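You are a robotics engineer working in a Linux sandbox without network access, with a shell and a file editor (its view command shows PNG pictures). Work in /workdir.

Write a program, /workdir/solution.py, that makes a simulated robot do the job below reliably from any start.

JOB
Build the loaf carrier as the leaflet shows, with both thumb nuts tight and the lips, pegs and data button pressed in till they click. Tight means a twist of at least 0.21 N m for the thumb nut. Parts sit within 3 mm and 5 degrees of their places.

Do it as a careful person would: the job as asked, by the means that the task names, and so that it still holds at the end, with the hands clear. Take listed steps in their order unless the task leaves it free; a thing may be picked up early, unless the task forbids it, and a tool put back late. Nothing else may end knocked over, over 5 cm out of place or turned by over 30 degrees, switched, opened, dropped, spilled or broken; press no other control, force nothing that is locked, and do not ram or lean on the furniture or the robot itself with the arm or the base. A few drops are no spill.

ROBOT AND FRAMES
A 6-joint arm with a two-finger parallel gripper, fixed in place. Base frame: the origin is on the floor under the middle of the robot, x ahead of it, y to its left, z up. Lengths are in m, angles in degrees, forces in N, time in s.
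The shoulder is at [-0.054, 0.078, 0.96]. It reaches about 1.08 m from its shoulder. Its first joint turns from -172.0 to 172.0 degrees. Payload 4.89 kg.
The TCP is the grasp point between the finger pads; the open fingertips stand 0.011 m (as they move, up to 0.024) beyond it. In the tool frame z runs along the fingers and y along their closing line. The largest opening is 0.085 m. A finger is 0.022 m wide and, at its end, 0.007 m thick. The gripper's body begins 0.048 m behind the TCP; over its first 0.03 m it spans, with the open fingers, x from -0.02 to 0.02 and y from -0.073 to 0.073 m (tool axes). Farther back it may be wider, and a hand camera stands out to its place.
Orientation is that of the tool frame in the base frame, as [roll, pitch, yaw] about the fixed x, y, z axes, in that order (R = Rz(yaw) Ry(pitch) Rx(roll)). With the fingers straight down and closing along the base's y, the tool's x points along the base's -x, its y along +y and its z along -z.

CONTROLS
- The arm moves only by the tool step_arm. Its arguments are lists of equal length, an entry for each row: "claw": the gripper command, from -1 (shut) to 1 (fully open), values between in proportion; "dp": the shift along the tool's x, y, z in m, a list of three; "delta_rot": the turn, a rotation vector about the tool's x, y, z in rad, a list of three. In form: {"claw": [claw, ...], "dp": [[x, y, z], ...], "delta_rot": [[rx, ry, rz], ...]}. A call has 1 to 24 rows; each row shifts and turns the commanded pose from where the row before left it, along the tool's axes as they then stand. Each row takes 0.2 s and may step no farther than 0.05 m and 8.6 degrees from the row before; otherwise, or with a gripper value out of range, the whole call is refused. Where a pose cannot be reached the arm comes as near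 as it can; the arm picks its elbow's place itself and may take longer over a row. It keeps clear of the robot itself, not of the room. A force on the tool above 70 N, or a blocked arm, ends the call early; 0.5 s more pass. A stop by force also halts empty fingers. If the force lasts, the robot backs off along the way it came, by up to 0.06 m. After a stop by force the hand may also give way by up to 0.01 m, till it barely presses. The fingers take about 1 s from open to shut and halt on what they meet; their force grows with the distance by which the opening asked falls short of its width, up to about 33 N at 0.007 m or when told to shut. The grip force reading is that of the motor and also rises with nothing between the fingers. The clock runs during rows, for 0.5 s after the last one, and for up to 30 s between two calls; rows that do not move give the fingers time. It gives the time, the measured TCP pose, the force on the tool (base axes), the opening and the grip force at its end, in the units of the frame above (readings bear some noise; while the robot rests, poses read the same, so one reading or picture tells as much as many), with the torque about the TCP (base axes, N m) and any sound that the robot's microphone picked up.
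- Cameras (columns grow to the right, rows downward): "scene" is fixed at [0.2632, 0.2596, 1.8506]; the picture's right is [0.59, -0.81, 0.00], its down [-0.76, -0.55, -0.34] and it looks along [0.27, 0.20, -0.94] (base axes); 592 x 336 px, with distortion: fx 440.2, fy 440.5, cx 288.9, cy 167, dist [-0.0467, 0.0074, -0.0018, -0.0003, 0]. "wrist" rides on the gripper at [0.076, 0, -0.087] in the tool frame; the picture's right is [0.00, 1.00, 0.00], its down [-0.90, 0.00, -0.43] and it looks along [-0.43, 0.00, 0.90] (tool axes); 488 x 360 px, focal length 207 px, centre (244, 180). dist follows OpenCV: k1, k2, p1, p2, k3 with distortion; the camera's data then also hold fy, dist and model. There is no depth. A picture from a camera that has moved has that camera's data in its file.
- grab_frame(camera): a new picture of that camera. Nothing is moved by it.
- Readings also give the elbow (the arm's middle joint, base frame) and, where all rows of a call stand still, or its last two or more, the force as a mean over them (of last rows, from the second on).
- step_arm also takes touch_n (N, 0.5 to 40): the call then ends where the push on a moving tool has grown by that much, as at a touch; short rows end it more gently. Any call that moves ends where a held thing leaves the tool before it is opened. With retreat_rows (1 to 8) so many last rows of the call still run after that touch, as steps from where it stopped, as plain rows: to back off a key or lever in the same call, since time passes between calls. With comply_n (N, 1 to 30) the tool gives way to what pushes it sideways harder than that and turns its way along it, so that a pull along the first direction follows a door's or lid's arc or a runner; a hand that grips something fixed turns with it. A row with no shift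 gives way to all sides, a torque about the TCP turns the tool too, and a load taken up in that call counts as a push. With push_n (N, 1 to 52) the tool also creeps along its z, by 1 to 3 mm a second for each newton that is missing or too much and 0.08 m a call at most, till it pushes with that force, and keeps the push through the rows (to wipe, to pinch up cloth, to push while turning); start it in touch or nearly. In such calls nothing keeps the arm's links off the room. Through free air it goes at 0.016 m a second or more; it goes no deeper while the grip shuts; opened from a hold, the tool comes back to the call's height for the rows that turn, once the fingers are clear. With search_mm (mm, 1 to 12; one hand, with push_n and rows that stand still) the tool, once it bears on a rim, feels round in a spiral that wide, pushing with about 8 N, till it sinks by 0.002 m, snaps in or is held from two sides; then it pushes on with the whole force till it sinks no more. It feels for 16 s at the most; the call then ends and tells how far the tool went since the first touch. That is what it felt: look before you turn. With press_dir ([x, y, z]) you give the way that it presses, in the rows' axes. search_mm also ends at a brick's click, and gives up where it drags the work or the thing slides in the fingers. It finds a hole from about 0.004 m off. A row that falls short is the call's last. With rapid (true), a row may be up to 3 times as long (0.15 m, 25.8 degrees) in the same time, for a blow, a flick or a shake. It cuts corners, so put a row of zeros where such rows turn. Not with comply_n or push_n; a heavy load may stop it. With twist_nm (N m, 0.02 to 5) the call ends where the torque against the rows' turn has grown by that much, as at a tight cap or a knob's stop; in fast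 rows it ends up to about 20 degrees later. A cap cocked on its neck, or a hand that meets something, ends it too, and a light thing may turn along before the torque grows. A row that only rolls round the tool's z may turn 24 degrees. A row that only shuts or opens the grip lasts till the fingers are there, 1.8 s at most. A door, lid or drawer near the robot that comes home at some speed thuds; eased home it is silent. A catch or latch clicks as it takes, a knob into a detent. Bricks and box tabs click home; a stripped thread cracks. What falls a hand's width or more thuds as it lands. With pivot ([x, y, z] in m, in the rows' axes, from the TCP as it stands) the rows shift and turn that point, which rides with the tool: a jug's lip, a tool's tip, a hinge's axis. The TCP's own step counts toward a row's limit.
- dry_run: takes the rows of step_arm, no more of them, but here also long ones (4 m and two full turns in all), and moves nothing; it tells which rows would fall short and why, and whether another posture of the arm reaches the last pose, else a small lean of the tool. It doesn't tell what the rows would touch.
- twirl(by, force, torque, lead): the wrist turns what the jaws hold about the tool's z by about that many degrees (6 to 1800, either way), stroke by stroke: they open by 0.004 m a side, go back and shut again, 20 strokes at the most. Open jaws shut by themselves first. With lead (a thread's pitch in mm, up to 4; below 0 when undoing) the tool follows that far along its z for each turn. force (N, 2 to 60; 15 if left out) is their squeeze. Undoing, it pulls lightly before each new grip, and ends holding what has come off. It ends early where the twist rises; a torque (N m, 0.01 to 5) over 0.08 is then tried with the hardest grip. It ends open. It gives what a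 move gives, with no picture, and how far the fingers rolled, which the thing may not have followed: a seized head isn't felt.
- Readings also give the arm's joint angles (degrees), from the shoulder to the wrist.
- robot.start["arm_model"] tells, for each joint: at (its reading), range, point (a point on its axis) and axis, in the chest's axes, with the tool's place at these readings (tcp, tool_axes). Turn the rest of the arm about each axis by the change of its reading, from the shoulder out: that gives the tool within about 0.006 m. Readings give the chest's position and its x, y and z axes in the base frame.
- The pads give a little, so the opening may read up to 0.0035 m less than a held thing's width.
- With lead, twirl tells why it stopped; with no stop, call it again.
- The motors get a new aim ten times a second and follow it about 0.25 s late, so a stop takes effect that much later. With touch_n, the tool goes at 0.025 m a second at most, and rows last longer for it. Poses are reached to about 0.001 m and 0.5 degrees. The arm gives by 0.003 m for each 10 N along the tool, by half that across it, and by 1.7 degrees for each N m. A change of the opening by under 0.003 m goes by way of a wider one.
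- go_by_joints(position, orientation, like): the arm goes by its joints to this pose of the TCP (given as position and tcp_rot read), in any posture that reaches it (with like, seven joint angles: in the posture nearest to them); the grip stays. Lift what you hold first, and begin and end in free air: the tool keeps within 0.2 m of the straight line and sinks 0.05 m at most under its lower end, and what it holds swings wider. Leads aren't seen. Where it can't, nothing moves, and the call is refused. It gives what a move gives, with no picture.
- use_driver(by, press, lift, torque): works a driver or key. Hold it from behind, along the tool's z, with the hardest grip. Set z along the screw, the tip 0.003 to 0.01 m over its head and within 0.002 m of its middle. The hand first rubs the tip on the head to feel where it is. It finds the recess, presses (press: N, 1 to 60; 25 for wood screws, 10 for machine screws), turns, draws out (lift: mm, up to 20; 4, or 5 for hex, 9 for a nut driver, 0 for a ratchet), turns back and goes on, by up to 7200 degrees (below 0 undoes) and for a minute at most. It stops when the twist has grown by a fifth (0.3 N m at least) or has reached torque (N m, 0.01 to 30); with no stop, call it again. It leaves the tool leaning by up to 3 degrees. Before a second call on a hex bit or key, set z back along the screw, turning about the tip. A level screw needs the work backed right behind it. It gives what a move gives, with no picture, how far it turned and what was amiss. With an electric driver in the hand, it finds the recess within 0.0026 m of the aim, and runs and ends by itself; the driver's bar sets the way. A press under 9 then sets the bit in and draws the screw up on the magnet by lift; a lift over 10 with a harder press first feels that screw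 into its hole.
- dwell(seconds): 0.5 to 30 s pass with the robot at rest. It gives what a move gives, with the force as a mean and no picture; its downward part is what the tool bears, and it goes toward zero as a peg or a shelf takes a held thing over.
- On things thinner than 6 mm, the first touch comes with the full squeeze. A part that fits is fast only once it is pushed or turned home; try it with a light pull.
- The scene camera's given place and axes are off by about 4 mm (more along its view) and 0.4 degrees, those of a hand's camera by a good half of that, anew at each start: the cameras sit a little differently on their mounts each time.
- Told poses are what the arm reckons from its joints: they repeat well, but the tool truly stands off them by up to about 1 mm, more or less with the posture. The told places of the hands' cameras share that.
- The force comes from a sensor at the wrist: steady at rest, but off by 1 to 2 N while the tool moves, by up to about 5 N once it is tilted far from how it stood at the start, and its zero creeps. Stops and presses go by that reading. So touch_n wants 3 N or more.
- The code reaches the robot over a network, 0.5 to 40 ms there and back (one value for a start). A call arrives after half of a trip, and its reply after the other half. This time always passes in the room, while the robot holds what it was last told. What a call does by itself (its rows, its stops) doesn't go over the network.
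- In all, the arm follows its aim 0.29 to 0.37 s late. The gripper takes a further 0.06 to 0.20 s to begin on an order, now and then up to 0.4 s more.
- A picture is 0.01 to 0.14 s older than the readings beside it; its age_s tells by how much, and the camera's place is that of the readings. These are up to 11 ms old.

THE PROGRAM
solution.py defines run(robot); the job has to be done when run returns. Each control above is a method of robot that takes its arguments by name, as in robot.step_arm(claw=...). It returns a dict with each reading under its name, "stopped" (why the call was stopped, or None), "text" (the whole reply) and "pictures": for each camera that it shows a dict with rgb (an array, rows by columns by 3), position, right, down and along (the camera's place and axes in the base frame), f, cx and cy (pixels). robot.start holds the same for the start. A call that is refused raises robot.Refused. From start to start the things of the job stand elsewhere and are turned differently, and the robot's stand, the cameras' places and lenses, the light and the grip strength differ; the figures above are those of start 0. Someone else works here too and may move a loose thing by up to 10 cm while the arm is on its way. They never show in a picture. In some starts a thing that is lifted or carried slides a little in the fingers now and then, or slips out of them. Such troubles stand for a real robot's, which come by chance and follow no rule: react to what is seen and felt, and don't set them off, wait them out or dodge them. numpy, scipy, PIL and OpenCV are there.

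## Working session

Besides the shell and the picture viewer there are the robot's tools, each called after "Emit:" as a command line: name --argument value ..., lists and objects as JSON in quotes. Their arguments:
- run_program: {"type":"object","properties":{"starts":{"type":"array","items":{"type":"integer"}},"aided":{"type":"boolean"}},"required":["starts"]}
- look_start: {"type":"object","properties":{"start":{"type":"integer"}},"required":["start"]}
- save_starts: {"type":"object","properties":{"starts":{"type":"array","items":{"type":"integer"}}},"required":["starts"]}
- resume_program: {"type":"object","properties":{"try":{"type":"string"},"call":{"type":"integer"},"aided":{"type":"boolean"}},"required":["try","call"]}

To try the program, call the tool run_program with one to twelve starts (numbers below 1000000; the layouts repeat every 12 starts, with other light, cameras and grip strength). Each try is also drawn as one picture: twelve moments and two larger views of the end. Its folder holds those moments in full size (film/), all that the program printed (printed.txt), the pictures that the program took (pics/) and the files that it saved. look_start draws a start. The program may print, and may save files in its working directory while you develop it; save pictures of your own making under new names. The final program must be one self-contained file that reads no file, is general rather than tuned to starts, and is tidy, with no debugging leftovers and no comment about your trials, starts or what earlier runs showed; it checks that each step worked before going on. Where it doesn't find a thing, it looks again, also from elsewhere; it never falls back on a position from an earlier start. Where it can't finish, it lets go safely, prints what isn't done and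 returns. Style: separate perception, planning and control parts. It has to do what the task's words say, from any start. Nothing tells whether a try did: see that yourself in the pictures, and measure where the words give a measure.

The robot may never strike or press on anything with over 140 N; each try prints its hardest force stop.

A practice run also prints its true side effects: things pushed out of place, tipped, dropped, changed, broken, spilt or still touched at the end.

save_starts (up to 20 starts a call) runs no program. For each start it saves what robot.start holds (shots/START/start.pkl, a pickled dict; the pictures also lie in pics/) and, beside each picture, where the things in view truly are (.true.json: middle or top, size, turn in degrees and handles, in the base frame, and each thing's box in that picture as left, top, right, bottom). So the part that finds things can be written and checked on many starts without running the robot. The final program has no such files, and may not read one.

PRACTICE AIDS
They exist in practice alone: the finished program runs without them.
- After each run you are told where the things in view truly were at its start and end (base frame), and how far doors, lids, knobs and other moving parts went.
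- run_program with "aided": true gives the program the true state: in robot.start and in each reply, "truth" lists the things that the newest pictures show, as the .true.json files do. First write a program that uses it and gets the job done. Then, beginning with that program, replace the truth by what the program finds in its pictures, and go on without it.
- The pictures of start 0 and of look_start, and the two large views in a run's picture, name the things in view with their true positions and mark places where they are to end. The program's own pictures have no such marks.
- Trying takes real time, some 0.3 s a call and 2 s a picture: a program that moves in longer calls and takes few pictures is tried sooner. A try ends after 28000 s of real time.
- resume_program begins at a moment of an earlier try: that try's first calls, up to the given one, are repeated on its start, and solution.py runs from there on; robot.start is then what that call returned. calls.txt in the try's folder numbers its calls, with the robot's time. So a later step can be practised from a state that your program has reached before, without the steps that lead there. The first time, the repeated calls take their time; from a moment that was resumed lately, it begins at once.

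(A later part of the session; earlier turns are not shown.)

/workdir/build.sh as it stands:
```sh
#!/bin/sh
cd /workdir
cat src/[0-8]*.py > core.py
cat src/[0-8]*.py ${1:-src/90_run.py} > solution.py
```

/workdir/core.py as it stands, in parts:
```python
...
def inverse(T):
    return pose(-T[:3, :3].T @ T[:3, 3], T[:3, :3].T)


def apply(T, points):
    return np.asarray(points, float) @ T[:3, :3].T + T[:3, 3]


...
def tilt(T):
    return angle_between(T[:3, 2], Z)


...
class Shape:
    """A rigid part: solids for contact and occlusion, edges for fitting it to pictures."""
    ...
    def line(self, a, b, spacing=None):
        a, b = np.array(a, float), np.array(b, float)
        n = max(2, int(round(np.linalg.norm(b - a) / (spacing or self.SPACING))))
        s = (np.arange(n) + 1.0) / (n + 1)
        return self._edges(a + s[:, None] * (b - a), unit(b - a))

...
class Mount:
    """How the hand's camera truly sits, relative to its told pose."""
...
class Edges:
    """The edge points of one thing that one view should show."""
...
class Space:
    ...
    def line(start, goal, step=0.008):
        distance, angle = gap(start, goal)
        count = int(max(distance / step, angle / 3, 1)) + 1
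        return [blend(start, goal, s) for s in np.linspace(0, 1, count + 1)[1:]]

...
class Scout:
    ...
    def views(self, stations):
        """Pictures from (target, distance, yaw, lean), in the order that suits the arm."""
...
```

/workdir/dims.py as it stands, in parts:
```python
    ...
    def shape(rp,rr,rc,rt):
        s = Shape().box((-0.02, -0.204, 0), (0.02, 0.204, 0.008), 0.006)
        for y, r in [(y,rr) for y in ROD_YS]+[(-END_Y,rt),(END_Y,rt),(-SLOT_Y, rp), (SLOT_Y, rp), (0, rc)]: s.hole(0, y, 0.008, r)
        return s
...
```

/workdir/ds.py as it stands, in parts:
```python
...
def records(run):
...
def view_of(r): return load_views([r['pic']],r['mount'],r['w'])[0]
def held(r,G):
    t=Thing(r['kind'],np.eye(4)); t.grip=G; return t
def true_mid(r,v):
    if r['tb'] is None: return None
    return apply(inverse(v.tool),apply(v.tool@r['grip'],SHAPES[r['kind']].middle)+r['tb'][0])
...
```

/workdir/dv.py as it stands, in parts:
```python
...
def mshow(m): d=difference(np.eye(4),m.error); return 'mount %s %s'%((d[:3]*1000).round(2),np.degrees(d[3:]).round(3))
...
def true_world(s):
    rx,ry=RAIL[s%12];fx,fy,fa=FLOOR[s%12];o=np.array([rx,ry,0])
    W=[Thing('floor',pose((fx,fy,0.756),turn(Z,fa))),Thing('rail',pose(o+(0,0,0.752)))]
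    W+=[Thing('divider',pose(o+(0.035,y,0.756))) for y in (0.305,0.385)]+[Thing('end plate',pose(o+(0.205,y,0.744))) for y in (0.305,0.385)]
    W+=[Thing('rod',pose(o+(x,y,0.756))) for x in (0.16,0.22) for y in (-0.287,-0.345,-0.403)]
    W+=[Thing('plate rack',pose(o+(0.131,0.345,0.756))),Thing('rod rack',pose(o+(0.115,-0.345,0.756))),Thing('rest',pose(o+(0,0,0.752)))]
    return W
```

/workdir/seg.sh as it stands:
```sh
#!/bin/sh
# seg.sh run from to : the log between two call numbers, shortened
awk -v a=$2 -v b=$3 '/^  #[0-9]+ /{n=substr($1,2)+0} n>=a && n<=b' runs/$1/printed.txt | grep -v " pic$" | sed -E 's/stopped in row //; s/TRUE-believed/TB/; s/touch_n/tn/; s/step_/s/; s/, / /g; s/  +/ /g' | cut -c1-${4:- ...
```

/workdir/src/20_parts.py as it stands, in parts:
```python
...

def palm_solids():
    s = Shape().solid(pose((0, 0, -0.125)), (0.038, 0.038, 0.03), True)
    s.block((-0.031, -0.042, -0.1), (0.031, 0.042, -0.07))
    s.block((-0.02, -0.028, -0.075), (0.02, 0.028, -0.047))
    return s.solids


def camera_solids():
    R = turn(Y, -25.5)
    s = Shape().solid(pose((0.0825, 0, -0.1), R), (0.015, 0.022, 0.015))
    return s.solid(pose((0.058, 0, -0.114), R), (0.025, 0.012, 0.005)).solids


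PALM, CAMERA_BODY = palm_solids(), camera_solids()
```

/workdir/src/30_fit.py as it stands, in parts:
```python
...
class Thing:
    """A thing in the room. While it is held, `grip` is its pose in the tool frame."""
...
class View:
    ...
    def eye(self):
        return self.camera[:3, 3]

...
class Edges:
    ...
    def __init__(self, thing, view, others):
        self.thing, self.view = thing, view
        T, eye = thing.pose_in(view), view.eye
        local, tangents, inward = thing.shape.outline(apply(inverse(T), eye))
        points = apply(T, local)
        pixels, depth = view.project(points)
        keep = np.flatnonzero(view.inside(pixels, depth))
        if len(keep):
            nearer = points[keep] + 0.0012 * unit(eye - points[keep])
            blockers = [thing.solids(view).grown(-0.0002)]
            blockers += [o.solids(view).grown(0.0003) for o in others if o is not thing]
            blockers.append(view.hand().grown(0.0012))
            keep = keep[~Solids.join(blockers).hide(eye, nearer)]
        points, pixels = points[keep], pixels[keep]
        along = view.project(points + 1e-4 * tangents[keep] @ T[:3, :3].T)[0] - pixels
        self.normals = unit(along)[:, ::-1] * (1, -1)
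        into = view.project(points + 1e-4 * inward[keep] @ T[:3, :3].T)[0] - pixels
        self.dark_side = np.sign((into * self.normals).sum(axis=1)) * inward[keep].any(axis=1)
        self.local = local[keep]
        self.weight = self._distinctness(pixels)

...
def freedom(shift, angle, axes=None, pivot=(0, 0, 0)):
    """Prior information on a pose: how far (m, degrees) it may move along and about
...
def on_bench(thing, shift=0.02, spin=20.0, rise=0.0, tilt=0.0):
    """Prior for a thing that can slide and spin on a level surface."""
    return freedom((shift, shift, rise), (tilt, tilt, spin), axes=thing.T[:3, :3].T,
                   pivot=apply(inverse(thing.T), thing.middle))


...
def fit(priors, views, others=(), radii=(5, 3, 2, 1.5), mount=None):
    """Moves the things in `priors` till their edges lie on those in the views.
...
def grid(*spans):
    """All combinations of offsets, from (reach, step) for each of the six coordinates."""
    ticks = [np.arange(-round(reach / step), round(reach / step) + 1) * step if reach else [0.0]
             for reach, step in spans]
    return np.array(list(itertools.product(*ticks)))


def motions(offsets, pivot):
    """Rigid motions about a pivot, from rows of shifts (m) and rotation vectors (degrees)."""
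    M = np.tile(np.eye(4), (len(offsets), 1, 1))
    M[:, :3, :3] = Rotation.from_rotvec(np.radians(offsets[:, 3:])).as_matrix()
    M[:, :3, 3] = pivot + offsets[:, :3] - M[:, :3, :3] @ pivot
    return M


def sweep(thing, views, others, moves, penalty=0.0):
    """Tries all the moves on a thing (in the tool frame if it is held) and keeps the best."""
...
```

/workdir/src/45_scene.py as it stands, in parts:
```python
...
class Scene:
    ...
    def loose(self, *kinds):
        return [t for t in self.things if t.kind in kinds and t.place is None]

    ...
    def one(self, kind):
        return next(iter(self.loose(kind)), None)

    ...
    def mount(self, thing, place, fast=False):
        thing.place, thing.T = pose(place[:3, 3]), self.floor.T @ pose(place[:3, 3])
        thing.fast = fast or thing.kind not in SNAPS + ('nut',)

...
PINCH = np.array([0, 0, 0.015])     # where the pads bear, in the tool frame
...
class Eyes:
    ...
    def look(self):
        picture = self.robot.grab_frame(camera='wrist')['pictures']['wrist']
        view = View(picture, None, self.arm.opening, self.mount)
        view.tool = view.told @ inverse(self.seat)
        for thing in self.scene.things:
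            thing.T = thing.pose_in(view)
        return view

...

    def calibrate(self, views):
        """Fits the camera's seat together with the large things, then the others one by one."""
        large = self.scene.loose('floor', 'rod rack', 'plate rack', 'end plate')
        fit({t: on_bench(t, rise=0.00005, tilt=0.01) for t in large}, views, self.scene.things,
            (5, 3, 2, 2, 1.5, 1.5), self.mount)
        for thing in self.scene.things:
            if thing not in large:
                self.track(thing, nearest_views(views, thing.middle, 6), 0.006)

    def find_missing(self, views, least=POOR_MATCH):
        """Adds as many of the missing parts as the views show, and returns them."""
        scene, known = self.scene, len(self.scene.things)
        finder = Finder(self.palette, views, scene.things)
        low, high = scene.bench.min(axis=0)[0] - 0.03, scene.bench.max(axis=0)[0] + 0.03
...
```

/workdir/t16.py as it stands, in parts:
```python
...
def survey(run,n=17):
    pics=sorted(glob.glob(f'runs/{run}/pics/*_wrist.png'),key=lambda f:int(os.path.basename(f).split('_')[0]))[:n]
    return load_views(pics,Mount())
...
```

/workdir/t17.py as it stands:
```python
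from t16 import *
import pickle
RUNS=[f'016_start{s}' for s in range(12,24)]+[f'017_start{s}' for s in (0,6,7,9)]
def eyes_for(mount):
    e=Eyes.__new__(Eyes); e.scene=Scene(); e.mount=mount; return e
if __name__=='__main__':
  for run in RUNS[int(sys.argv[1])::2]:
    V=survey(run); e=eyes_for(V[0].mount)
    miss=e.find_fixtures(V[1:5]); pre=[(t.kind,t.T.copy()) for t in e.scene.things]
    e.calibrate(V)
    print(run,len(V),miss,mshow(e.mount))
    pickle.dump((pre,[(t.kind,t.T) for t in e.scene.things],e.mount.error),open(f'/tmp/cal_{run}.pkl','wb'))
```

```bash
cd /workdir && python3 - <<'EOF'
import re
p='src/20_parts.py'; s=open(p).read()
s=s.replace('''def palm_solids():''','''def pads_shape():
    """The edges of the fully open pads that the hand's camera sees."""
    s = Shape()
    for k in (-1, 1):
        face, inner, outer = k * 0.0427, k * 0.044, k * 0.04923
        s.line((0.011, inner, -0.0265), (0.011, inner, 0.007), 0.005)
        s.line((0.011, outer, -0.0265), (0.011, outer, -0.003), 0.005)
        s.line((0.011, inner, -0.0265), (0.011, outer, -0.0265), 0.002)
        s.line((-0.011, face, -0.0265), (-0.011, face, 0.007), 0.005)
        s.line((-0.008, face, 0.011), (0.008, face, 0.011), 0.004)
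    return s


def palm_solids():''')
s=s.replace("PALM, CAMERA_BODY = palm_solids(), camera_solids()","PADS, PALM, CAMERA_BODY = pads_shape(), palm_solids(), camera_solids()")
open(p,'w').write(s)
p='src/30_fit.py'; s=open(p).read()
s=s.replace("""        if len(keep):
            nearer =""","""        if len(keep) and thing.shape is not PADS:
            nearer =""")
open(p,'w').write(s)
p='src/45_scene.py'; s=open(p).read()
old=s[s.index("    def calibrate(self, views):"):s.index("        for thing in self.scene.things:\n            if thing not in large:")]
new='''    def calibrate(self, views):
        """Fits the camera's seat to the open pads and the large things, then the others one by one."""
        pads = Thing('pads', views[0].tool, PADS)
        pads.grip = np.eye(4)
        offsets = grid((0.005, 0.0005), (0.005, 0.0005), (0.011, 0.001), *[(0, 1)] * 3)
        offsets[:, :3] = offsets[:, :3] @ self.seat[:3, :3].T
        sweep(pads, views[::3], (), motions(offsets, PINCH))
        self.mount.error = inverse(pads.grip @ self.seat) @ self.seat @ self.mount.error
        pads.grip = np.eye(4)
        large = self.scene.loose('floor', 'rod rack', 'plate rack', 'end plate')
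        priors = {t: on_bench(t, rise=0.00005, tilt=0.01) for t in large}
        fit({pads: freedom(0, 0), **priors}, views, self.scene.things, (5, 3, 2, 2, 1.5, 1.5), self.mount)
'''
s=s.replace(old,new)
open(p,'w').write(s)
EOF
./build.sh devrun.py
cat > t19.py <<'EOF'
from t17 import *
for run in RUNS[int(sys.argv[1])::2]:
    V=survey(run); e=eyes_for(V[0].mount); e.seat=CIT
    pre,post,err=pickle.load(open(f'/tmp/cal_{run}.pkl','rb'))
    e.scene.things=[Thing(k,T) for k,T in pre]
    e.calibrate(V)
    W=true_world(int(run.split('start')[1])); tr={t.kind:t for t in W}; old=dict(post)
    f=lambda k,T:((T[:2,3]-tr[k].p[:2])*1000).round(1)
    print(run,mshow(e.mount),'| old',*[f(k,old[k]) for k in ('rod rack','plate rack','floor')],'new',*[f(k,e.scene.one(k).T) for k in ('rod rack','plate rack','floor')])
    pickle.dump(e.mount.error,open(f'/tmp/mount_{run}.pkl','wb'))
EOF
(python3 t19.py 0 & python3 t19.py 1; wait) | sort | sed -E 's/  +/ /g; s/\[ /[/g'
```

```text
Traceback (most recent call last):
  File "/workdir/t19.py", line 6, in <module>
    e.calibrate(V)
    ~~~~~~~~~~~^^^
  File "/workdir/core.py", line 1295, in calibrate
    self.track(thing, nearest_views(views, thing.middle, 6), 0.006)
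    ~~~~~~~~~~^^^^^^^^^^^^^^^^^^^^^^^^^^^^^^^^^^^^^^^^^^^^^^^^^^^^^
  File "/workdir/core.py", line 1369, in track
    thing.match = self.palette.likeness(thing, views, self.scene.things)
                  ^^^^^^^^^^^^
AttributeError: 'Eyes' object has no attribute 'palette'
Traceback (most recent call last):
  File "/workdir/t19.py", line 6, in <module>
    e.calibrate(V)
    ~~~~~~~~~~~^^^
  File "/workdir/core.py", line 1295, in calibrate
    self.track(thing, nearest_views(views, thing.middle, 6), 0.006)
    ~~~~~~~~~~^^^^^^^^^^^^^^^^^^^^^^^^^^^^^^^^^^^^^^^^^^^^^^^^^^^^^
  File "/workdir/core.py", line 1369, in track
    thing.match = self.palette.likeness(thing, views, self.scene.things)
                  ^^^^^^^^^^^^
AttributeError: 'Eyes' object has no attribute 'palette'
```

```bash
cd /workdir && sed -i 's/e.seat=CIT/e.seat=CIT; e.palette=Palette(V[1:5])/' t19.py && (python3 t19.py 0 & python3 t19.py 1; wait) | sort | sed -E 's/  +/ /g; s/\[ /[/g'
```

```text
016_start12 mount [-1.14 0.3 -1.71] [0.084 -0.072 0.223] | old [-0.2 0.2] [0.6 -0.1] [0.1 -0.2] new [-0.2 0.1] [0.6 -0.1] [0.1 -0.2]
016_start13 mount [-1.41 1.22 -2.6 ] [-0.178 0.068 0.051] | old [-0.1 -0.2] [1.1 -0.3] [0.2 -0.7] new [-0.1 -0.1] [1.1 -0.5] [0.2 -0.7]
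016_start14 mount [-1.58 0.36 -6.9 ] [0.138 -0.244 -0.036] | old [0.3 0. ] [1. -0.1] [0. 0.2] new [0.3 -0. ] [1.1 0. ] [0.1 0.2]
016_start15 mount [0. -0.18 -3.92] [0.11 -0.069 -0.039] | old [-0.5 -0. ] [1. -0.5] [-0.8 0.1] new [-0.5 -0. ] [1. -0.6] [-0.8 0. ]
016_start16 mount [-0.42 -0.17 0.53] [0.132 -0.09 0.102] | old [-0.3 1. ] [0.9 0.6] [-0.2 0.8] new [-0.3 1. ] [0.9 0.5] [-0.2 0.8]
016_start17 mount [-0.65 -0.57 -3.77] [0.055 -0.094 -0.095] | old [0.1 -0.9] [2.3 -1.8] [0.6 -1.5] new [0.1 -0.7] [2.3 -1.9] [0.6 -1.5]
016_start18 mount [2.25 1.05 0.93] [0.006 0.123 -0.024] | old [0.6 0. ] [1.7 -0.4] [0.6 -0.4] new [0.6 -0.1] [1.7 -0.3] [0.6 -0.4]
016_start19 mount [-1.05 -2.54 -4.36] [-0.166 0.082 -0.16 ] | old [-0.5 -1.1] [0.7 -1.1] [-0.4 -0.9] new [-0.5 -1.2] [0.9 -1. ] [-0.4 -0.9]
016_start20 mount [-0.2 1.53 -0.88] [0.066 -0.014 -0.037] | old [0.6 0.4] [1.6 0.6] [1.1 1. ] new [0.6 0.3] [1.7 0.8] [1.1 1. ]
016_start21 mount [1.81 -3.53 -0.05] [0.066 0.042 0.09 ] | old [1.5 -0.8] [2.7 -0.7] [1.9 -1.1] new [1.5 -1. ] [2.7 -0.5] [1.9 -1.1]
016_start22 mount [0. 0.98 -6.32] [0.009 -0.112 0.063] | old [0.6 0.6] [1.1 0.4] [-0.2 1.2] new [0.6 0.5] [1.2 0.5] [-0.1 1.2]
016_start23 mount [-0.11 -0.01 -0.12] [-0.121 0.122 -0.152] | old [0.5 -0.7] [1.7 -1.1] [-0.1 -0.6] new [0.4 -0.9] [1.8 -0.8] [-0.1 -0.6]
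017_start0 mount [2.73 -0.45 -2.18] [-0.019 0.261 0.039] | old [1.2 -1.3] [2.7 0. ] [2.3 0.9] new [0.7 -0.4] [1.9 -1.1] [1.1 -0.7]
017_start6 mount [-0.96 1.59 2.85] [0.177 0.071 -0.038] | old [-0.9 0. ] [0.8 -0.8] [-0.4 -0.6] new [-0.9 -0. ] [0.9 -0.8] [-0.4 -0.6]
017_start7 mount [-1.53 -1.56 1.79] [-0.168 0.087 -0.013] | old [-1.3 0.1] [0.6 -1.1] [-0.9 -0.4] new [-1.3 0.1] [0.5 -1.1] [-0.9 -0.4]
017_start9 mount [0.8 -0.79 -2.38] [-0.02 0.26 -0.137] | old [-0.2 0.7] [0.8 -0.1] [0.1 -0.2] new [-0.2 0.7] [0.9 -0.2] [0.2 -0.2]
```

```bash
cd /workdir && cat > t20.py <<'EOF'
from ds import *
import pickle, sys
def all_records(runs):
    out=[]
    for run in runs:
        m=Mount(); m.error=pickle.load(open(f'/tmp/mount_{run}.pkl','rb'))
        for r in records(run): r['mount']=m; out.append(r)
    return out
def scores(t,v,offsets,gain):
    e=Edges(t,v,()); e.weight=e.weight*(1+gain*e.normals[:,1]**2)
    poses=v.tool@motions(offsets,PINCH)@t.grip
    return np.concatenate([e.scores(p) for p in np.array_split(poses,len(poses)*len(e)//200000+1)])/e.weight.sum(), e.weight.sum()
if __name__=='__main__':
  gain=float(sys.argv[1])
  for r in all_records(sys.argv[2:]):
    v=view_of(r); t=held(r,r['first']); tm=true_mid(r,v); mid=t.shape.middle
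    if r['run'][-1]=='9' and r['call']>780: continue
    O=grid((0.002,0.0004),(0,1),(0.0012,0.0004),(0,1),(0.5,0.25),(0,1)); s0,n=scores(t,v,O,gain); o0=O[s0.argmax()]
    O=grid((0.006,0.001),(0,1),(0.02,0.0007),(0,1),(20,1),(0,1)); O=O[O[:,2]>-0.008]; s1,_=scores(t,v,O,gain); o1=O[s1.argmax()]
    O=o1+grid((0.001,0.00033),(0,1),(0.001,0.00033),(0,1),(1,0.33),(0,1)); s1,_=scores(t,v,O,gain); o1=O[s1.argmax()]
    def err(o):
        G=motions(o[None],PINCH)[0]@t.grip
        return '%4.1f %4.1f %5.1f'%(o[0]*1e3,o[2]*1e3,o[4])+('' if tm is None else ' e%4.1f %4.1f t%2.0f'%(*((apply(G,mid)-tm)*1000)[[0,2]],tilt(v.tool@G)))
    print('%s %3d %-5s %d n%3.0f | %.2f %s | %.2f %s | %s'%(r['run'][-1],r['call'],r['kind'][:5],r['n'],n,s0.max(),err(o0),s1.max(),err(o1),r['tb'] and int(r['tb'][2])))
EOF
(python3 t20.py 4 017_start0 > /tmp/a.txt & python3 t20.py 4 017_start9 > /tmp/b.txt; wait); cat /tmp/a.txt /tmp/b.txt | sed -E 's/  +/ /g'
```

```text
0 43 lip 0 n212 | 0.92 0.8 0.4 0.0 e 0.1 1.3 t 0 | 0.92 1.0 0.0 0.3 e 0.4 0.9 t 0 | 0
0 45 lip 1 n212 | 0.86 0.8 0.8 0.0 e 0.2 1.8 t 0 | 0.86 0.7 1.0 -0.3 e 0.0 2.0 t 0 | 0
0 86 lip 0 n211 | 0.91 1.2 0.4 0.0 e-0.7 1.3 t 0 | 0.91 1.3 0.0 0.0 e-0.6 1.0 t 0 | 0
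0 88 lip 1 n211 | 0.87 1.2 0.0 0.5 e 0.8 1.0 t10 | 0.87 1.0 0.4 0.0 e 0.5 1.4 t 9 | 9
0 90 lip 2 n211 | 0.81 0.8 0.8 0.0 e 0.2 1.2 t 0 | 0.81 1.0 0.4 0.3 e 0.4 0.8 t 0 | 0
0 103 lip 0 n190 | 0.91 0.0 1.2 0.5 e 0.7 0.2 t 1 | 0.92 -0.3 2.4 0.0 e 0.3 1.4 t 0 | 0
0 105 lip 1 n190 | 0.86 0.0 1.2 0.5 e 0.7 -0.3 t 1 | 0.86 -0.3 2.1 0.0 e 0.3 0.5 t 1 | 1
0 127 peg 0 n191 | 0.73 2.0 -0.4 -0.2 | 0.74 3.0 -1.8 -0.3 | None
0 129 peg 1 n186 | 0.74 2.0 0.0 0.2 | 0.75 3.3 -1.4 1.7 | None
0 157 divid 0 n136 | 0.80 1.2 1.2 0.0 e-0.6 1.2 t 0 | 0.80 1.0 1.4 0.3 e-0.6 1.4 t 0 | 0
0 159 divid 1 n136 | 0.81 1.2 1.2 -0.5 e-0.5 1.4 t 0 | 0.81 0.7 2.1 -0.3 e-0.9 2.3 t 0 | 0
0 173 divid 0 n188 | 0.79 0.0 1.2 -0.5 e-0.1 0.8 t 0 | 0.78 0.0 1.4 -0.7 e-0.2 1.0 t 1 | 0
0 176 divid 1 n188 | 0.77 0.4 1.2 -0.5 e-0.6 1.4 t 1 | 0.78 0.0 1.7 -0.3 e-0.9 1.9 t 0 | 0
0 189 end p 0 n341 | 0.80 0.8 0.4 0.0 e 0.5 1.1 t 0 | 0.79 1.3 0.0 0.0 e 1.0 0.7 t 0 | 1
0 191 end p 1 n341 | 0.69 0.8 0.4 0.0 e 0.2 1.0 t 1 | 0.68 0.7 0.7 0.0 e 0.1 1.3 t 1 | 1
0 206 end p 0 n256 | 0.79 0.8 -0.8 -0.5 e 0.9 1.0 t 0 | 0.80 0.7 -0.7 -0.7 e 0.7 1.3 t 1 | 1
0 208 end p 1 n256 | 0.69 0.8 -0.4 -0.5 e 0.8 1.1 t 3 | 0.70 0.7 -0.7 -0.7 e 0.7 0.9 t 3 | 3
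0 271 end p 2 n256 | 0.35 -2.0 1.2 0.2 e-1.9 -0.4 t 4 | 0.68 0.3 1.1 -6.0 e-1.6 2.8 t 2 | 1
0 340 end p 3 n256 | 0.30 0.0 1.2 -0.2 e 0.4 -4.3 t 3 | 0.81 1.3 2.1 -9.0 e-1.2 1.1 t 6 | 4
0 342 end p 4 n256 | 0.35 -0.4 1.2 -0.5 e-0.1 -3.5 t13 | 0.83 3.0 2.5 -7.0 e 1.1 1.1 t 6 | 6
0 354 end p 0 n312 | 0.83 1.2 1.2 0.0 e-0.8 1.9 t 0 | 0.83 1.3 0.7 0.0 e-0.7 1.5 t 0 | 1
0 357 end p 1 n312 | 0.76 1.2 0.8 -0.2 e-1.3 1.2 t 0 | 0.76 1.0 1.7 0.0 e-1.4 2.1 t 0 | 1
0 380 end p 2 n312 | 0.70 1.2 0.0 -0.5 e-0.2 0.7 t 1 | 0.71 1.3 0.4 -1.0 e-0.4 1.2 t 2 | 1
0 405 end p 3 n312 | 0.82 0.8 0.8 -0.5 e-0.9 1.1 t 1 | 0.83 1.3 0.4 -1.3 e-0.8 0.9 t 1 | 1
0 417 end p 0 n315 | 0.82 0.8 -0.8 0.0 e-0.1 -0.3 t 0 | 0.82 0.7 -0.4 0.0 e-0.3 0.2 t 0 | 0
0 420 end p 1 n315 | 0.74 0.8 0.4 -0.5 e-0.3 1.4 t 1 | 0.74 1.0 -2.1 -1.0 e-0.4 -1.0 t 1 | 0
0 447 end p 2 n315 | 0.60 0.8 1.2 -0.2 e-0.2 -0.9 t 1 | 0.76 1.0 3.2 -2.0 e-1.0 1.4 t 2 | 2
0 471 end p 3 n315 | 0.57 -2.0 -0.4 -0.5 e-2.2 -2.9 t 2 | 0.83 1.0 3.2 -3.3 e-0.7 1.3 t 1 | 1
0 483 end p 0 n308 | 0.81 1.6 -1.2 -0.2 e-0.4 -0.7 t 0 | 0.81 1.7 -1.4 -0.3 e-0.4 -0.8 t 0 | 0
0 486 end p 1 n308 | 0.68 1.2 0.0 0.0 e-0.6 0.9 t 0 | 0.68 2.0 -2.4 -2.0 e-0.8 -1.1 t 2 | 1
0 522 end p 2 n308 | 0.49 -0.8 0.8 -0.5 e-1.6 -4.1 t 0 | 0.75 2.0 5.3 -3.0 e-0.2 0.9 t 3 | 2
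0 554 end p 3 n308 | 0.59 -0.8 1.2 -0.5 e-2.2 -3.5 t 3 | 0.83 2.0 4.9 -3.0 e-0.8 0.8 t 0 | 1
0 566 end p 0 n312 | 0.82 1.2 0.8 -0.2 e-0.4 1.2 t 0 | 0.82 1.0 1.4 0.0 e-0.5 1.7 t 0 | 0
0 569 end p 1 n312 | 0.55 -0.4 1.2 -0.2 e-2.6 -3.7 t 0 | 0.77 2.0 5.3 -2.0 e-1.1 0.7 t 2 | 1
0 627 end p 2 n312 | 0.35 -0.4 0.4 0.5 e-0.9 -15.1 t 3 | 0.63 2.3 17.9 -0.7 e 1.3 2.7 t 2 | 3
0 629 end p 3 n312 | 0.38 -2.0 -1.2 0.0 e-2.8 -17.2 t 2 | 0.66 3.0 15.1 -5.3 e-0.6 0.2 t 3 | 4
0 631 end p 4 n312 | 0.34 -2.0 0.4 0.5 e-2.9 -15.1 t 6 | 0.63 3.0 16.1 -6.3 e-1.5 2.0 t 1 | 0
0 646 rod 0 n159 | 0.65 1.6 0.0 0.5 e 0.1 -0.2 t 0 | 0.68 3.0 -0.4 2.0 e 2.5 -0.6 t 2 | 0
0 648 rod 1 n159 | 0.67 2.0 -0.4 -0.2 e 0.4 -0.8 t13 | 0.67 0.3 1.4 0.3 e-0.9 1.0 t14 | 14
0 705 rod 0 n156 | 0.60 1.6 0.4 0.5 e 0.6 -0.3 t 0 | 0.66 -4.3 7.7 5.0 e-2.7 6.8 t 5 | 0
0 707 rod 1 n156 | 0.68 1.2 0.4 0.0 e-0.3 -0.1 t16 | 0.67 0.3 1.4 0.3 e-1.0 0.8 t16 | 16
0 775 rod 2 n156 | 0.55 1.6 0.0 0.2 e-1.0 -2.5 t14 | 0.70 0.0 3.5 3.7 e-0.7 0.9 t17 | 17
0 825 rod 0 n160 | 0.62 2.0 -0.8 -0.2 e 0.3 -1.0 t 0 | 0.62 1.3 -0.0 0.0 e-0.2 -0.2 t 0 | 0
0 827 rod 1 n160 | 0.64 0.8 1.2 0.2 e-0.8 1.3 t16 | 0.65 -1.7 3.9 1.0 e-2.8 4.0 t17 | 16
0 872 rod 0 n157 | 0.64 0.8 0.8 0.5 e-0.7 0.8 t 0 | 0.67 0.0 2.4 2.3 e-0.4 2.4 t 2 | 0
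0 874 rod 1 n156 | 0.58 1.2 1.2 -0.2 e 0.1 -1.1 t16 | 0.62 -1.7 4.6 0.7 e-2.2 2.3 t17 | 16
0 923 rod 0 n158 | 0.60 0.8 0.8 0.2 e-0.8 0.4 t 0 | 0.61 1.7 0.7 2.0 e 1.2 0.4 t 2 | 0
0 925 rod 1 n158 | 0.69 2.0 -1.2 -0.5 e 0.2 -1.0 t15 | 0.70 3.0 -2.5 -1.0 e 0.9 -2.3 t15 | 16
0 974 rod 0 n160 | 0.57 1.6 0.0 0.0 e 0.3 0.1 t 0 | 0.59 0.3 1.4 0.3 e-0.7 1.5 t 0 | 0
0 976 rod 1 n160 | 0.56 1.6 0.0 -0.2 e 1.5 -0.1 t 1 | 0.56 0.0 1.7 0.3 e 0.2 1.6 t 0 | 1
9 58 lip 0 n184 | 0.84 1.2 -0.4 -0.5 e 1.2 -0.9 t 1 | 0.87 0.7 1.7 -4.0 e 0.2 1.1 t 4 | 0
9 60 lip 1 n184 | 0.71 0.8 0.4 -0.2 e 0.8 0.0 t 1 | 0.71 1.0 -0.7 1.0 e 1.2 -1.0 t 1 | 0
9 73 lip 0 n213 | 0.88 -0.4 0.4 0.2 e-0.1 -0.1 t 0 | 0.88 -0.7 0.7 0.0 e-0.4 0.2 t 0 | 0
9 76 lip 1 n213 | 0.84 -0.8 1.2 -0.5 e-0.5 1.0 t 1 | 0.84 -0.7 1.1 -0.3 e-0.3 0.9 t 1 | 1
9 89 lip 0 n173 | 0.86 0.4 0.4 -0.5 e-0.9 0.4 t 0 | 0.86 0.0 0.4 1.0 e-1.0 -0.0 t 1 | 0
9 91 lip 1 n173 | 0.65 -1.2 1.2 0.0 e-0.4 -1.4 t 1 | 0.67 6.0 -5.9 -13.7 e 3.2 -5.8 t13 | 3
9 113 peg 0 n156 | 0.43 0.0 0.0 -0.5 | 0.67 -6.7 -4.6 21.0 | None
9 115 peg 1 n156 | 0.61 -0.4 0.0 0.2 | 0.64 -2.0 2.1 1.3 | None
9 129 divid 0 n134 | 0.72 -0.4 0.4 -0.2 e 0.1 0.3 t 0 | 0.72 -0.7 0.7 -0.3 e-0.2 0.6 t 0 | 0
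9 131 divid 1 n134 | 0.76 -0.8 1.2 0.0 e-0.8 0.9 t 1 | 0.76 -0.7 1.1 0.0 e-0.7 0.8 t 1 | 0
9 144 divid 0 n133 | 0.70 -0.4 0.4 -0.2 e-0.5 -0.2 t 0 | 0.70 -0.3 0.3 -0.3 e-0.5 -0.3 t 0 | 0
9 146 divid 1 n133 | 0.65 1.2 1.2 -0.5 e 1.3 -3.5 t 0 | 0.75 -0.7 5.3 0.0 e-0.4 0.6 t 1 | 1
9 148 divid 2 n133 | 0.66 1.2 1.2 -0.5 e 0.8 -3.7 t 4 | 0.78 -1.0 5.6 0.0 e-1.2 0.7 t 4 | 4
9 216 divid 3 n133 | 0.52 2.0 1.2 -0.5 e 2.6 -8.4 t 4 | 0.76 -1.3 10.8 -0.7 e-0.8 1.2 t 4 | 4
9 218 divid 4 n133 | 0.57 1.6 1.2 -0.5 e 1.8 -8.3 t 2 | 0.78 -1.3 10.8 -0.7 e-1.2 1.3 t 1 | 2
9 251 end p 0 n312 | 0.81 0.4 -1.2 0.0 e-0.6 -1.5 t 0 | 0.82 0.3 -1.1 -0.0 e-0.7 -1.4 t 0 | 0
9 253 end p 1 n312 | 0.81 0.4 0.0 -0.5 e 0.0 -0.4 t 1 | 0.81 0.7 -0.7 -0.7 e 0.2 -1.1 t 1 | 0
9 276 end p 2 n312 | 0.82 0.0 0.0 0.0 e-0.4 0.1 t 1 | 0.82 0.7 0.0 -1.0 e-0.3 0.2 t 0 | 0
9 291 end p 0 n311 | 0.81 0.0 0.4 -0.5 e-0.1 0.3 t 1 | 0.81 0.7 -1.4 -1.0 e 0.3 -1.4 t 1 | 0
9 294 end p 1 n311 | 0.81 1.2 -1.2 0.0 e 1.8 -1.2 t 0 | 0.82 1.7 -2.8 -0.7 e 1.9 -2.7 t 1 | 0
9 325 end p 2 n311 | 0.81 1.6 1.2 -0.5 e 0.6 -4.6 t 0 | 0.85 2.0 2.5 -1.7 e 0.3 -3.1 t 1 | 0
9 348 end p 3 n311 | 0.74 1.2 1.2 -0.5 e 0.2 -4.3 t 2 | 0.83 1.0 5.3 -1.0 e-0.3 -0.1 t 1 | 1
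9 411 end p 4 n311 | 0.78 2.0 1.2 0.5 e 0.7 -3.5 t 3 | 0.80 1.3 3.9 1.7 e 0.6 -1.0 t 4 | 5
9 423 end p 0 n410 | 0.85 0.4 0.0 -0.5 e 0.1 0.2 t 0 | 0.85 0.7 -0.4 -0.7 e 0.3 -0.2 t 1 | 0
9 425 end p 1 n410 | 0.85 0.8 -0.4 -0.5 e-0.2 -0.4 t 0 | 0.85 1.3 -2.4 -1.3 e-0.1 -2.3 t 1 | 1
9 448 end p 2 n410 | 0.84 0.4 0.8 -0.5 e 0.2 0.7 t 0 | 0.85 1.3 -1.4 -1.3 e 0.7 -1.4 t 1 | 0
9 463 rod 0 n159 | 0.54 0.8 -0.8 0.2 e 1.4 -1.3 t 1 | 0.56 -0.7 2.1 2.3 e 1.2 1.5 t 2 | 0
9 465 rod 1 n159 | 0.49 -0.8 0.8 0.0 e-0.4 1.1 t 0 | 0.54 -6.7 9.1 7.3 e-1.7 9.1 t 7 | 0
9 478 rod 0 n159 | 0.51 -0.4 0.4 0.0 e-0.1 -0.3 t 0 | 0.55 -3.3 4.9 3.7 e-0.8 4.2 t 4 | 0
9 480 rod 1 n159 | 0.52 -1.2 1.2 0.0 e-1.1 1.3 t 0 | 0.53 -0.7 3.8 5.7 e 2.9 3.7 t 6 | 0
9 493 rod 0 n157 | 0.60 -0.8 1.2 0.5 e 0.4 0.4 t 1 | 0.64 -0.7 2.1 2.3 e 1.6 1.3 t 2 | 0
9 495 rod 1 n157 | 0.43 -0.8 1.2 -0.5 e-1.1 0.4 t 0 | 0.52 -1.7 4.2 5.0 e 1.3 3.2 t 5 | 0
9 563 rod 2 n157 | 0.32 -1.6 -0.4 0.5 e-6.6 0.1 t 2 | 0.50 -1.0 0.7 11.0 e 0.3 0.6 t13 | 12
9 632 rod 3 n157 | 0.29 2.0 1.2 -0.2 e-8.1 2.4 t 0 | 0.62 0.0 -1.1 20.7 e 2.3 -2.0 t21 | 21
9 634 rod 4 n157 | 0.29 2.0 0.8 -0.5 e-8.0 2.4 t16 | 0.56 2.3 -3.2 20.3 e 4.7 -3.6 t 5 | 6
9 711 rod 0 n159 | 0.52 0.4 0.0 0.2 e 1.2 -0.7 t 0 | 0.59 -1.7 3.5 3.0 e 0.8 2.7 t 3 | 0
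9 713 rod 1 n159 | 0.51 1.2 -0.4 0.5 e 1.7 -0.7 t 1 | 0.54 -6.0 8.7 7.0 e-1.4 8.1 t 7 | 0
9 726 rod 0 n158 | 0.49 -1.2 1.2 0.2 e-0.1 0.9 t 1 | 0.52 -1.7 3.2 3.0 e 1.1 2.8 t 3 | 0
9 728 rod 1 n158 | 0.48 -0.8 1.2 0.0 e-0.1 0.8 t 1 | 0.49 0.0 2.8 5.0 e 3.6 2.3 t 5 | 0
9 741 rod 0 n159 | 0.28 -1.6 -0.8 -0.2 e-1.3 -18.8 t 0 | 0.57 -1.7 20.3 0.7 e-0.8 2.2 t 1 | 0
9 744 rod 1 n159 | 0.38 -2.0 0.0 0.5 e-2.1 -18.8 t 1 | 0.59 1.0 18.9 4.0 e 3.1 -0.0 t 2 | 2
```

```bash
cd /workdir && ./seg.sh 017_start9 493 530 150 | grep -v "^ was" | head -60; echo; ./seg.sh 017_start9 734 750 170
```

```text
 hand slid=False rod(hand) [ 0.4 0.2 107.6] [180. -0.2 180. ] m0.59 TB [ 0.7 -1.5 -0.8] yaw -90.0 tilt 0
 #494 t864 s23 [627.4 88.5 893.4] [-179.8 0.1 -179.9] F[0.0 0.5 0.0] T[-0.09 0.01 0.01] w12.2 
 hand slid=False rod(hand) [ -3.5 0.2 107.6] [179.9 1.6 180. ] m0.44 TB [-1.4 -0.5 -0.8] yaw -44.0 tilt 0
 floor 0.68 floor [580.9 120. 756.5] [ 0. -0. 0.2] m0.00 TB [ 0.1 -0. -0. ] yaw -90.0 tilt 0
 #496 t866 s3 [626.8 87.5 877. ] [180.0 -1.6 -179.9] F[0.6 0.9 -0.4] T[-0.12 0.1 0.02] w12.2 
 #497 t867 s2 [626.9 87.6 878.7] [179.9 -1.7 -179.9] F[0.1 0.5 -0.1] T[-0.08 0.04 0.02] w12.2 
 lined [-0.4 0.2 0.5] 0.11
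 #498 t868 s12 tn=7 [627.1 87.6 875.5] [179.9 -1.6 -179.9] F[-0.2 0.5 0.3] T[-0.05 -0.09 0.0] w12.2 5: touch 
 left 11.3
 #499 t870 s9 tn=10 [627.1 87.8 875.5] [179.9 -1.6 -179.9] F[0.4 0.7 0.4] T[-0.1 0.02 0.02] w12.2 4: touch 
 left 11.3
 #500 t871 s1 [626.4 88.5 880.5] [179.9 -1.7 -179.9] F[0.9 0.0 -0.6] T[-0.03 0.13 0.0] w12.2 
 #501 t872 s1 [625.1 88.2 880.7] [179.9 -1.7 -179.9] F[1.0 0.5 -1.3] T[-0.08 0.19 0.02] w12.2 
 #502 t873 s12 tn=7 [625.6 88.2 875.7] [179.9 -1.7 -179.9] F[0.4 0.7 0.5] T[-0.09 0.06 0.03] w12.2 6: touch 
 left 11.5
 #503 t875 s9 tn=10 [626.1 88.2 875.5] [179.9 -1.6 -179.9] F[1.3 0.3 0.3] T[-0.03 0.07 0.02] w12.2 4: touch 
 left 11.3
 #504 t876 s1 [625.8 88.1 880.7] [179.9 -1.7 -179.9] F[0.0 -0.2 -0.7] T[0.03 0.02 -0.02] w12.2 
 #505 t877 s1 [628.5 88.4 880.7] [179.9 -1.7 -179.9] F[0.3 0.2 -1.1] T[-0.02 0.08 0.0] w12.2 
 #506 t878 s12 tn=7 [628.7 88.3 875.5] [179.9 -1.7 -179.9] F[0.4 0.6 0.4] T[-0.07 0.05 0.01] w12.2 6: touch 
 left 11.3
 #507 t880 s9 tn=10 [629.6 88.4 875.5] [179.9 -1.6 -179.9] F[1.6 0.7 0.8] T[-0.07 0.12 0.0] w12.2 4: touch 
 left 11.3
 #508 t881 s1 [628.7 87.9 880.8] [179.9 -1.7 -179.9] F[0.3 0.3 -1.0] T[-0.03 0.08 0.0] w12.2 
 #509 t882 s1 [626.6 90. 880.6] [179.9 -1.7 -179.9] F[0.8 0.5 -1.4] T[-0.04 0.14 0.01] w12.2 
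 #510 t883 s12 tn=7 [626.7 90.1 875.6] [179.9 -1.7 -179.9] F[0.7 0.1 0.3] T[0.0 0.14 0.03] w12.2 6: touch 
 left 11.4
 #511 t885 s9 tn=10 [627.1 89.9 875.5] [179.9 -1.6 -179.9] F[0.6 1.1 0.5] T[-0.15 0.0 0.0] w12.2 4: touch 
 left 11.3
 #512 t886 s1 [626.7 89.7 880.5] [179.9 -1.7 -179.9] F[0.7 0.5 -0.7] T[-0.07 0.11 0.01] w12.2 
 #513 t887 s1 [626.4 86.6 880.5] [179.9 -1.7 -179.9] F[0.4 0.8 -0.8] T[-0.1 0.08 -0.01] w12.2 
 #514 t888 s12 tn=7 [627. 86.6 875.4] [179.9 -1.6 -179.9] F[0.6 0.6 0.5] T[-0.04 0.02 0.02] w12.2 7: touch 
 left 11.2
 #515 t890 s9 tn=10 [627.4 86.6 875.3] [179.9 -1.6 -179.9] F[0.4 1.6 0.7] T[-0.24 -0.01 0.03] w12.2 4: touch 
 left 11.1
 #516 t891 s1 [626.6 86.9 880.8] [179.9 -1.7 -179.9] F[0.6 0.2 -0.9] T[-0.04 0.12 -0.03] w12.2 
 #517 t892 s1 [628.1 89.7 880.6] [179.9 -1.7 -179.9] F[-0.1 0.0 -0.9] T[0.0 -0.01 0.0] w12.2 
 #518 t893 s12 tn=7 [628.6 89.7 875.4] [179.9 -1.7 -179.9] F[0.6 0.2 1.0] T[-0.01 0.07 0.02] w12.2 7: touch 
 left 11.2
 #519 t895 s9 tn=10 [629.3 89.7 875.2] [179.9 -1.6 -179.9] F[0.8 0.7 1.2] T[-0.08 0.02 0.03] w12.2 4: touch 
 left 11.0
 #520 t896 s1 [628.2 89.4 881.3] [179.9 -1.7 -179.9] F[0.1 0.2 -0.4] T[-0.03 0.05 -0.02] w12.2 
 #521 t897 s1 [628.3 86.4 880.9] [179.9 -1.7 -179.9] F[0.6 0.6 -1.1] T[-0.09 0.11 0.0] w12.2 
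 #522 t898 s12 tn=7 [628.8 86.5 875.1] [179.9 -1.6 -179.9] F[0.1 0.8 0.0] T[-0.09 -0.05 0.02] w12.2 7: touch 
 left 10.9
 #523 t900 s9 tn=10 [629.2 86.5 875. ] [179.9 -1.6 -179.9] F[0.6 0.5 0.3] T[-0.02 0.03 0.01] w12.2 5: touch 
 left 10.8
 #524 t901 s1 [627.7 86.8 881.2] [179.9 -1.7 -179.9] F[0.8 0.9 -1.4] T[-0.14 0.13 0.01] w12.2 
 #525 t902 s1 [625. 89.3 881.2] [179.9 -1.7 -179.9] F[-0.4 0.1 -1.2] T[-0.01 -0.04 0.03] w12.2 
 #526 t904 s12 tn=7 [625.6 89.6 875. ] [179.9 -1.6 -179.9] F[0.7 0.5 -0.1] T[-0.08 0.04 0.02] w12.2 7: touch 
 left 10.8
 #527 t905 s9 tn=10 [625.9 89.3 874.8] [179.9 -1.6 -179.9] F[0.9 0.2 0.7] T[0.01 0.04 0.0] w12.2 5: touch 
 left 10.6
 #528 t906 s2 [624.9 89.9 880.7] [179.9 -1.7 -179.9] F[0.7 0.3 -0.7] T[-0.03 0.11 0.0] w12.2 
 #529 t907 s1 [625. 86.8 880.6] [179.9 -1.7 -179.9] F[1.1 1.2 -1.1] T[-0.17 0.2 0.02] w12.2 
 #530 t909 s12 tn=7 [625.6 86.9 875. ] [179.9 -1.7 -179.9] F[0.6 0.3 0.6] T[-0.05 0.04 0.02] w12.2 7: touch 
 left 10.8

 floor 0.68 floor [581. 119.8 756.5] [ 0. -0. 0.2] m0.00 TB [ 0. 0.2 -0. ] yaw -90.0 tilt 0
 height -1.2 rod [627.4 24. 756.5] [ 0. -0. 0.2] m0.51 TB [-0.4 -0. 0.5] yaw -75.0 tilt 0
== t1222 #734 CARRY rod [ 625.1 -277.4 756. ] [ 0. 0. -0.1] m0.58 -> floor cost 0.1 lean 0 open 28
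 #735 t1226 s15 [ 624.9 -277.7 909.6] [179.9 0.1 134.8] F[-0.1 0.6 0.9] T[-0.07 -0.01 -0.01] w27.7 
 track rod [ 625.1 -277.4 756. ] [ 0. 0. -45.1] m0.62 TB [-0.1 -0.6 0. ] yaw -90.0 tilt 0
 #737 t1227 s2 [ 624.9 -277.5 898.4] [179.9 0.0 134.8] F[0.1 0.4 -0.1] T[-0.05 0.02 0.0] w27.7 
 #738 t1230 s7 tn=8 [ 624.6 -277.6 864.1] [179.9 0.0 134.8] F[-0.3 0.1 0.6] T[-0.01 -0.03 0.03] w27.7 
 #739 t1231 s1 [ 624.6 -277.6 864.1] [179.9 0.0 134.8] F[-0.4 0.4 0.4] T[-0.04 -0.01 0.02] w12.2 
 #740 t1233 s6 [ 624.7 -277.5 882. ] [179.9 0.0 134.8] F[0.6 0.1 -0.2] T[0.01 0.1 -0.02] w11.8 
 was rod(hand) [ -0.2 -0. 108.1] [180. -0. 180.] m0.62
 hand slid=False rod(hand) [ 5.6 -0. 108.1] [-180. -1.8 180. ] m0.45 TB [ 3. -3.3 -18. ] yaw -79.0 tilt 0
 #742 t1239 s24 [626.9 282.4 934.2] [179.9 1.6 -105.0] F[0.2 0.2 0.0] T[-0.01 0.03 0.01] w11.8 
 #743 t1240 s4 [626.7 282.3 895.4] [179.9 1.6 -105.0] F[0.5 -0.8 0.1] T[0.11 0.06 0.0] w11.8 
 was rod(hand) [ 5.6 -0. 108.1] [-180. -1.8 180. ] m0.45
 hand slid=False rod(hand) [ 5.5 0.3 108.1] [-179.8 -2. 180. ] m0.53 TB [ 0.6 3.8 -18.7] yaw 41.0 tilt 2
 floor 0.72 floor [580.8 120.1 756.5] [ 0. -0. 0.1] m0.00 TB [ 0.2 -0.1 -0. ] yaw -90.0 tilt 0
 #745 t1242 s3 [628.2 282.7 890.4] [-179.7 2.4 -105.0] F[-1.0 0.5 21.9] T[0.02 0.27 0.01] w11.8 
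 #746 t1243 s2 [626.7 282.1 882. ] [-179.6 2.4 -105.0] F[-1.0 -0.6 23.3] T[0.13 0.18 -0.01] w11.8 
 lined [ 0. -0.3 -2.2] 0.40
 #747 t1245 s6 tn=7 [626.7 281. 870.9] [-179.7 2.4 -105.0] F[-2.6 -0.6 25.9] T[-0.02 0.21 0.0] w11.8 
 left 6.1
 #748 t1246 s1 tn=10 [627.1 281.6 870.7] [-179.7 2.2 -104.9] F[-1.7 -0.6 27.8] T[0.02 0.26 0.02] w11.8 
 left 5.9
 #749 t1247 s3 [626. 281. 870.9] [-179.9 1.9 -105.0] F[0.2 0.9 0.8] T[-0.07 -0.03 0.0] w11.8 
 #750 t1248 s1 [625.4 279. 870.9] [-179.9 1.9 -105.0] F[0.8 0.4 -0.2] T[-0.03 0.1 0.0] w11.8 
```

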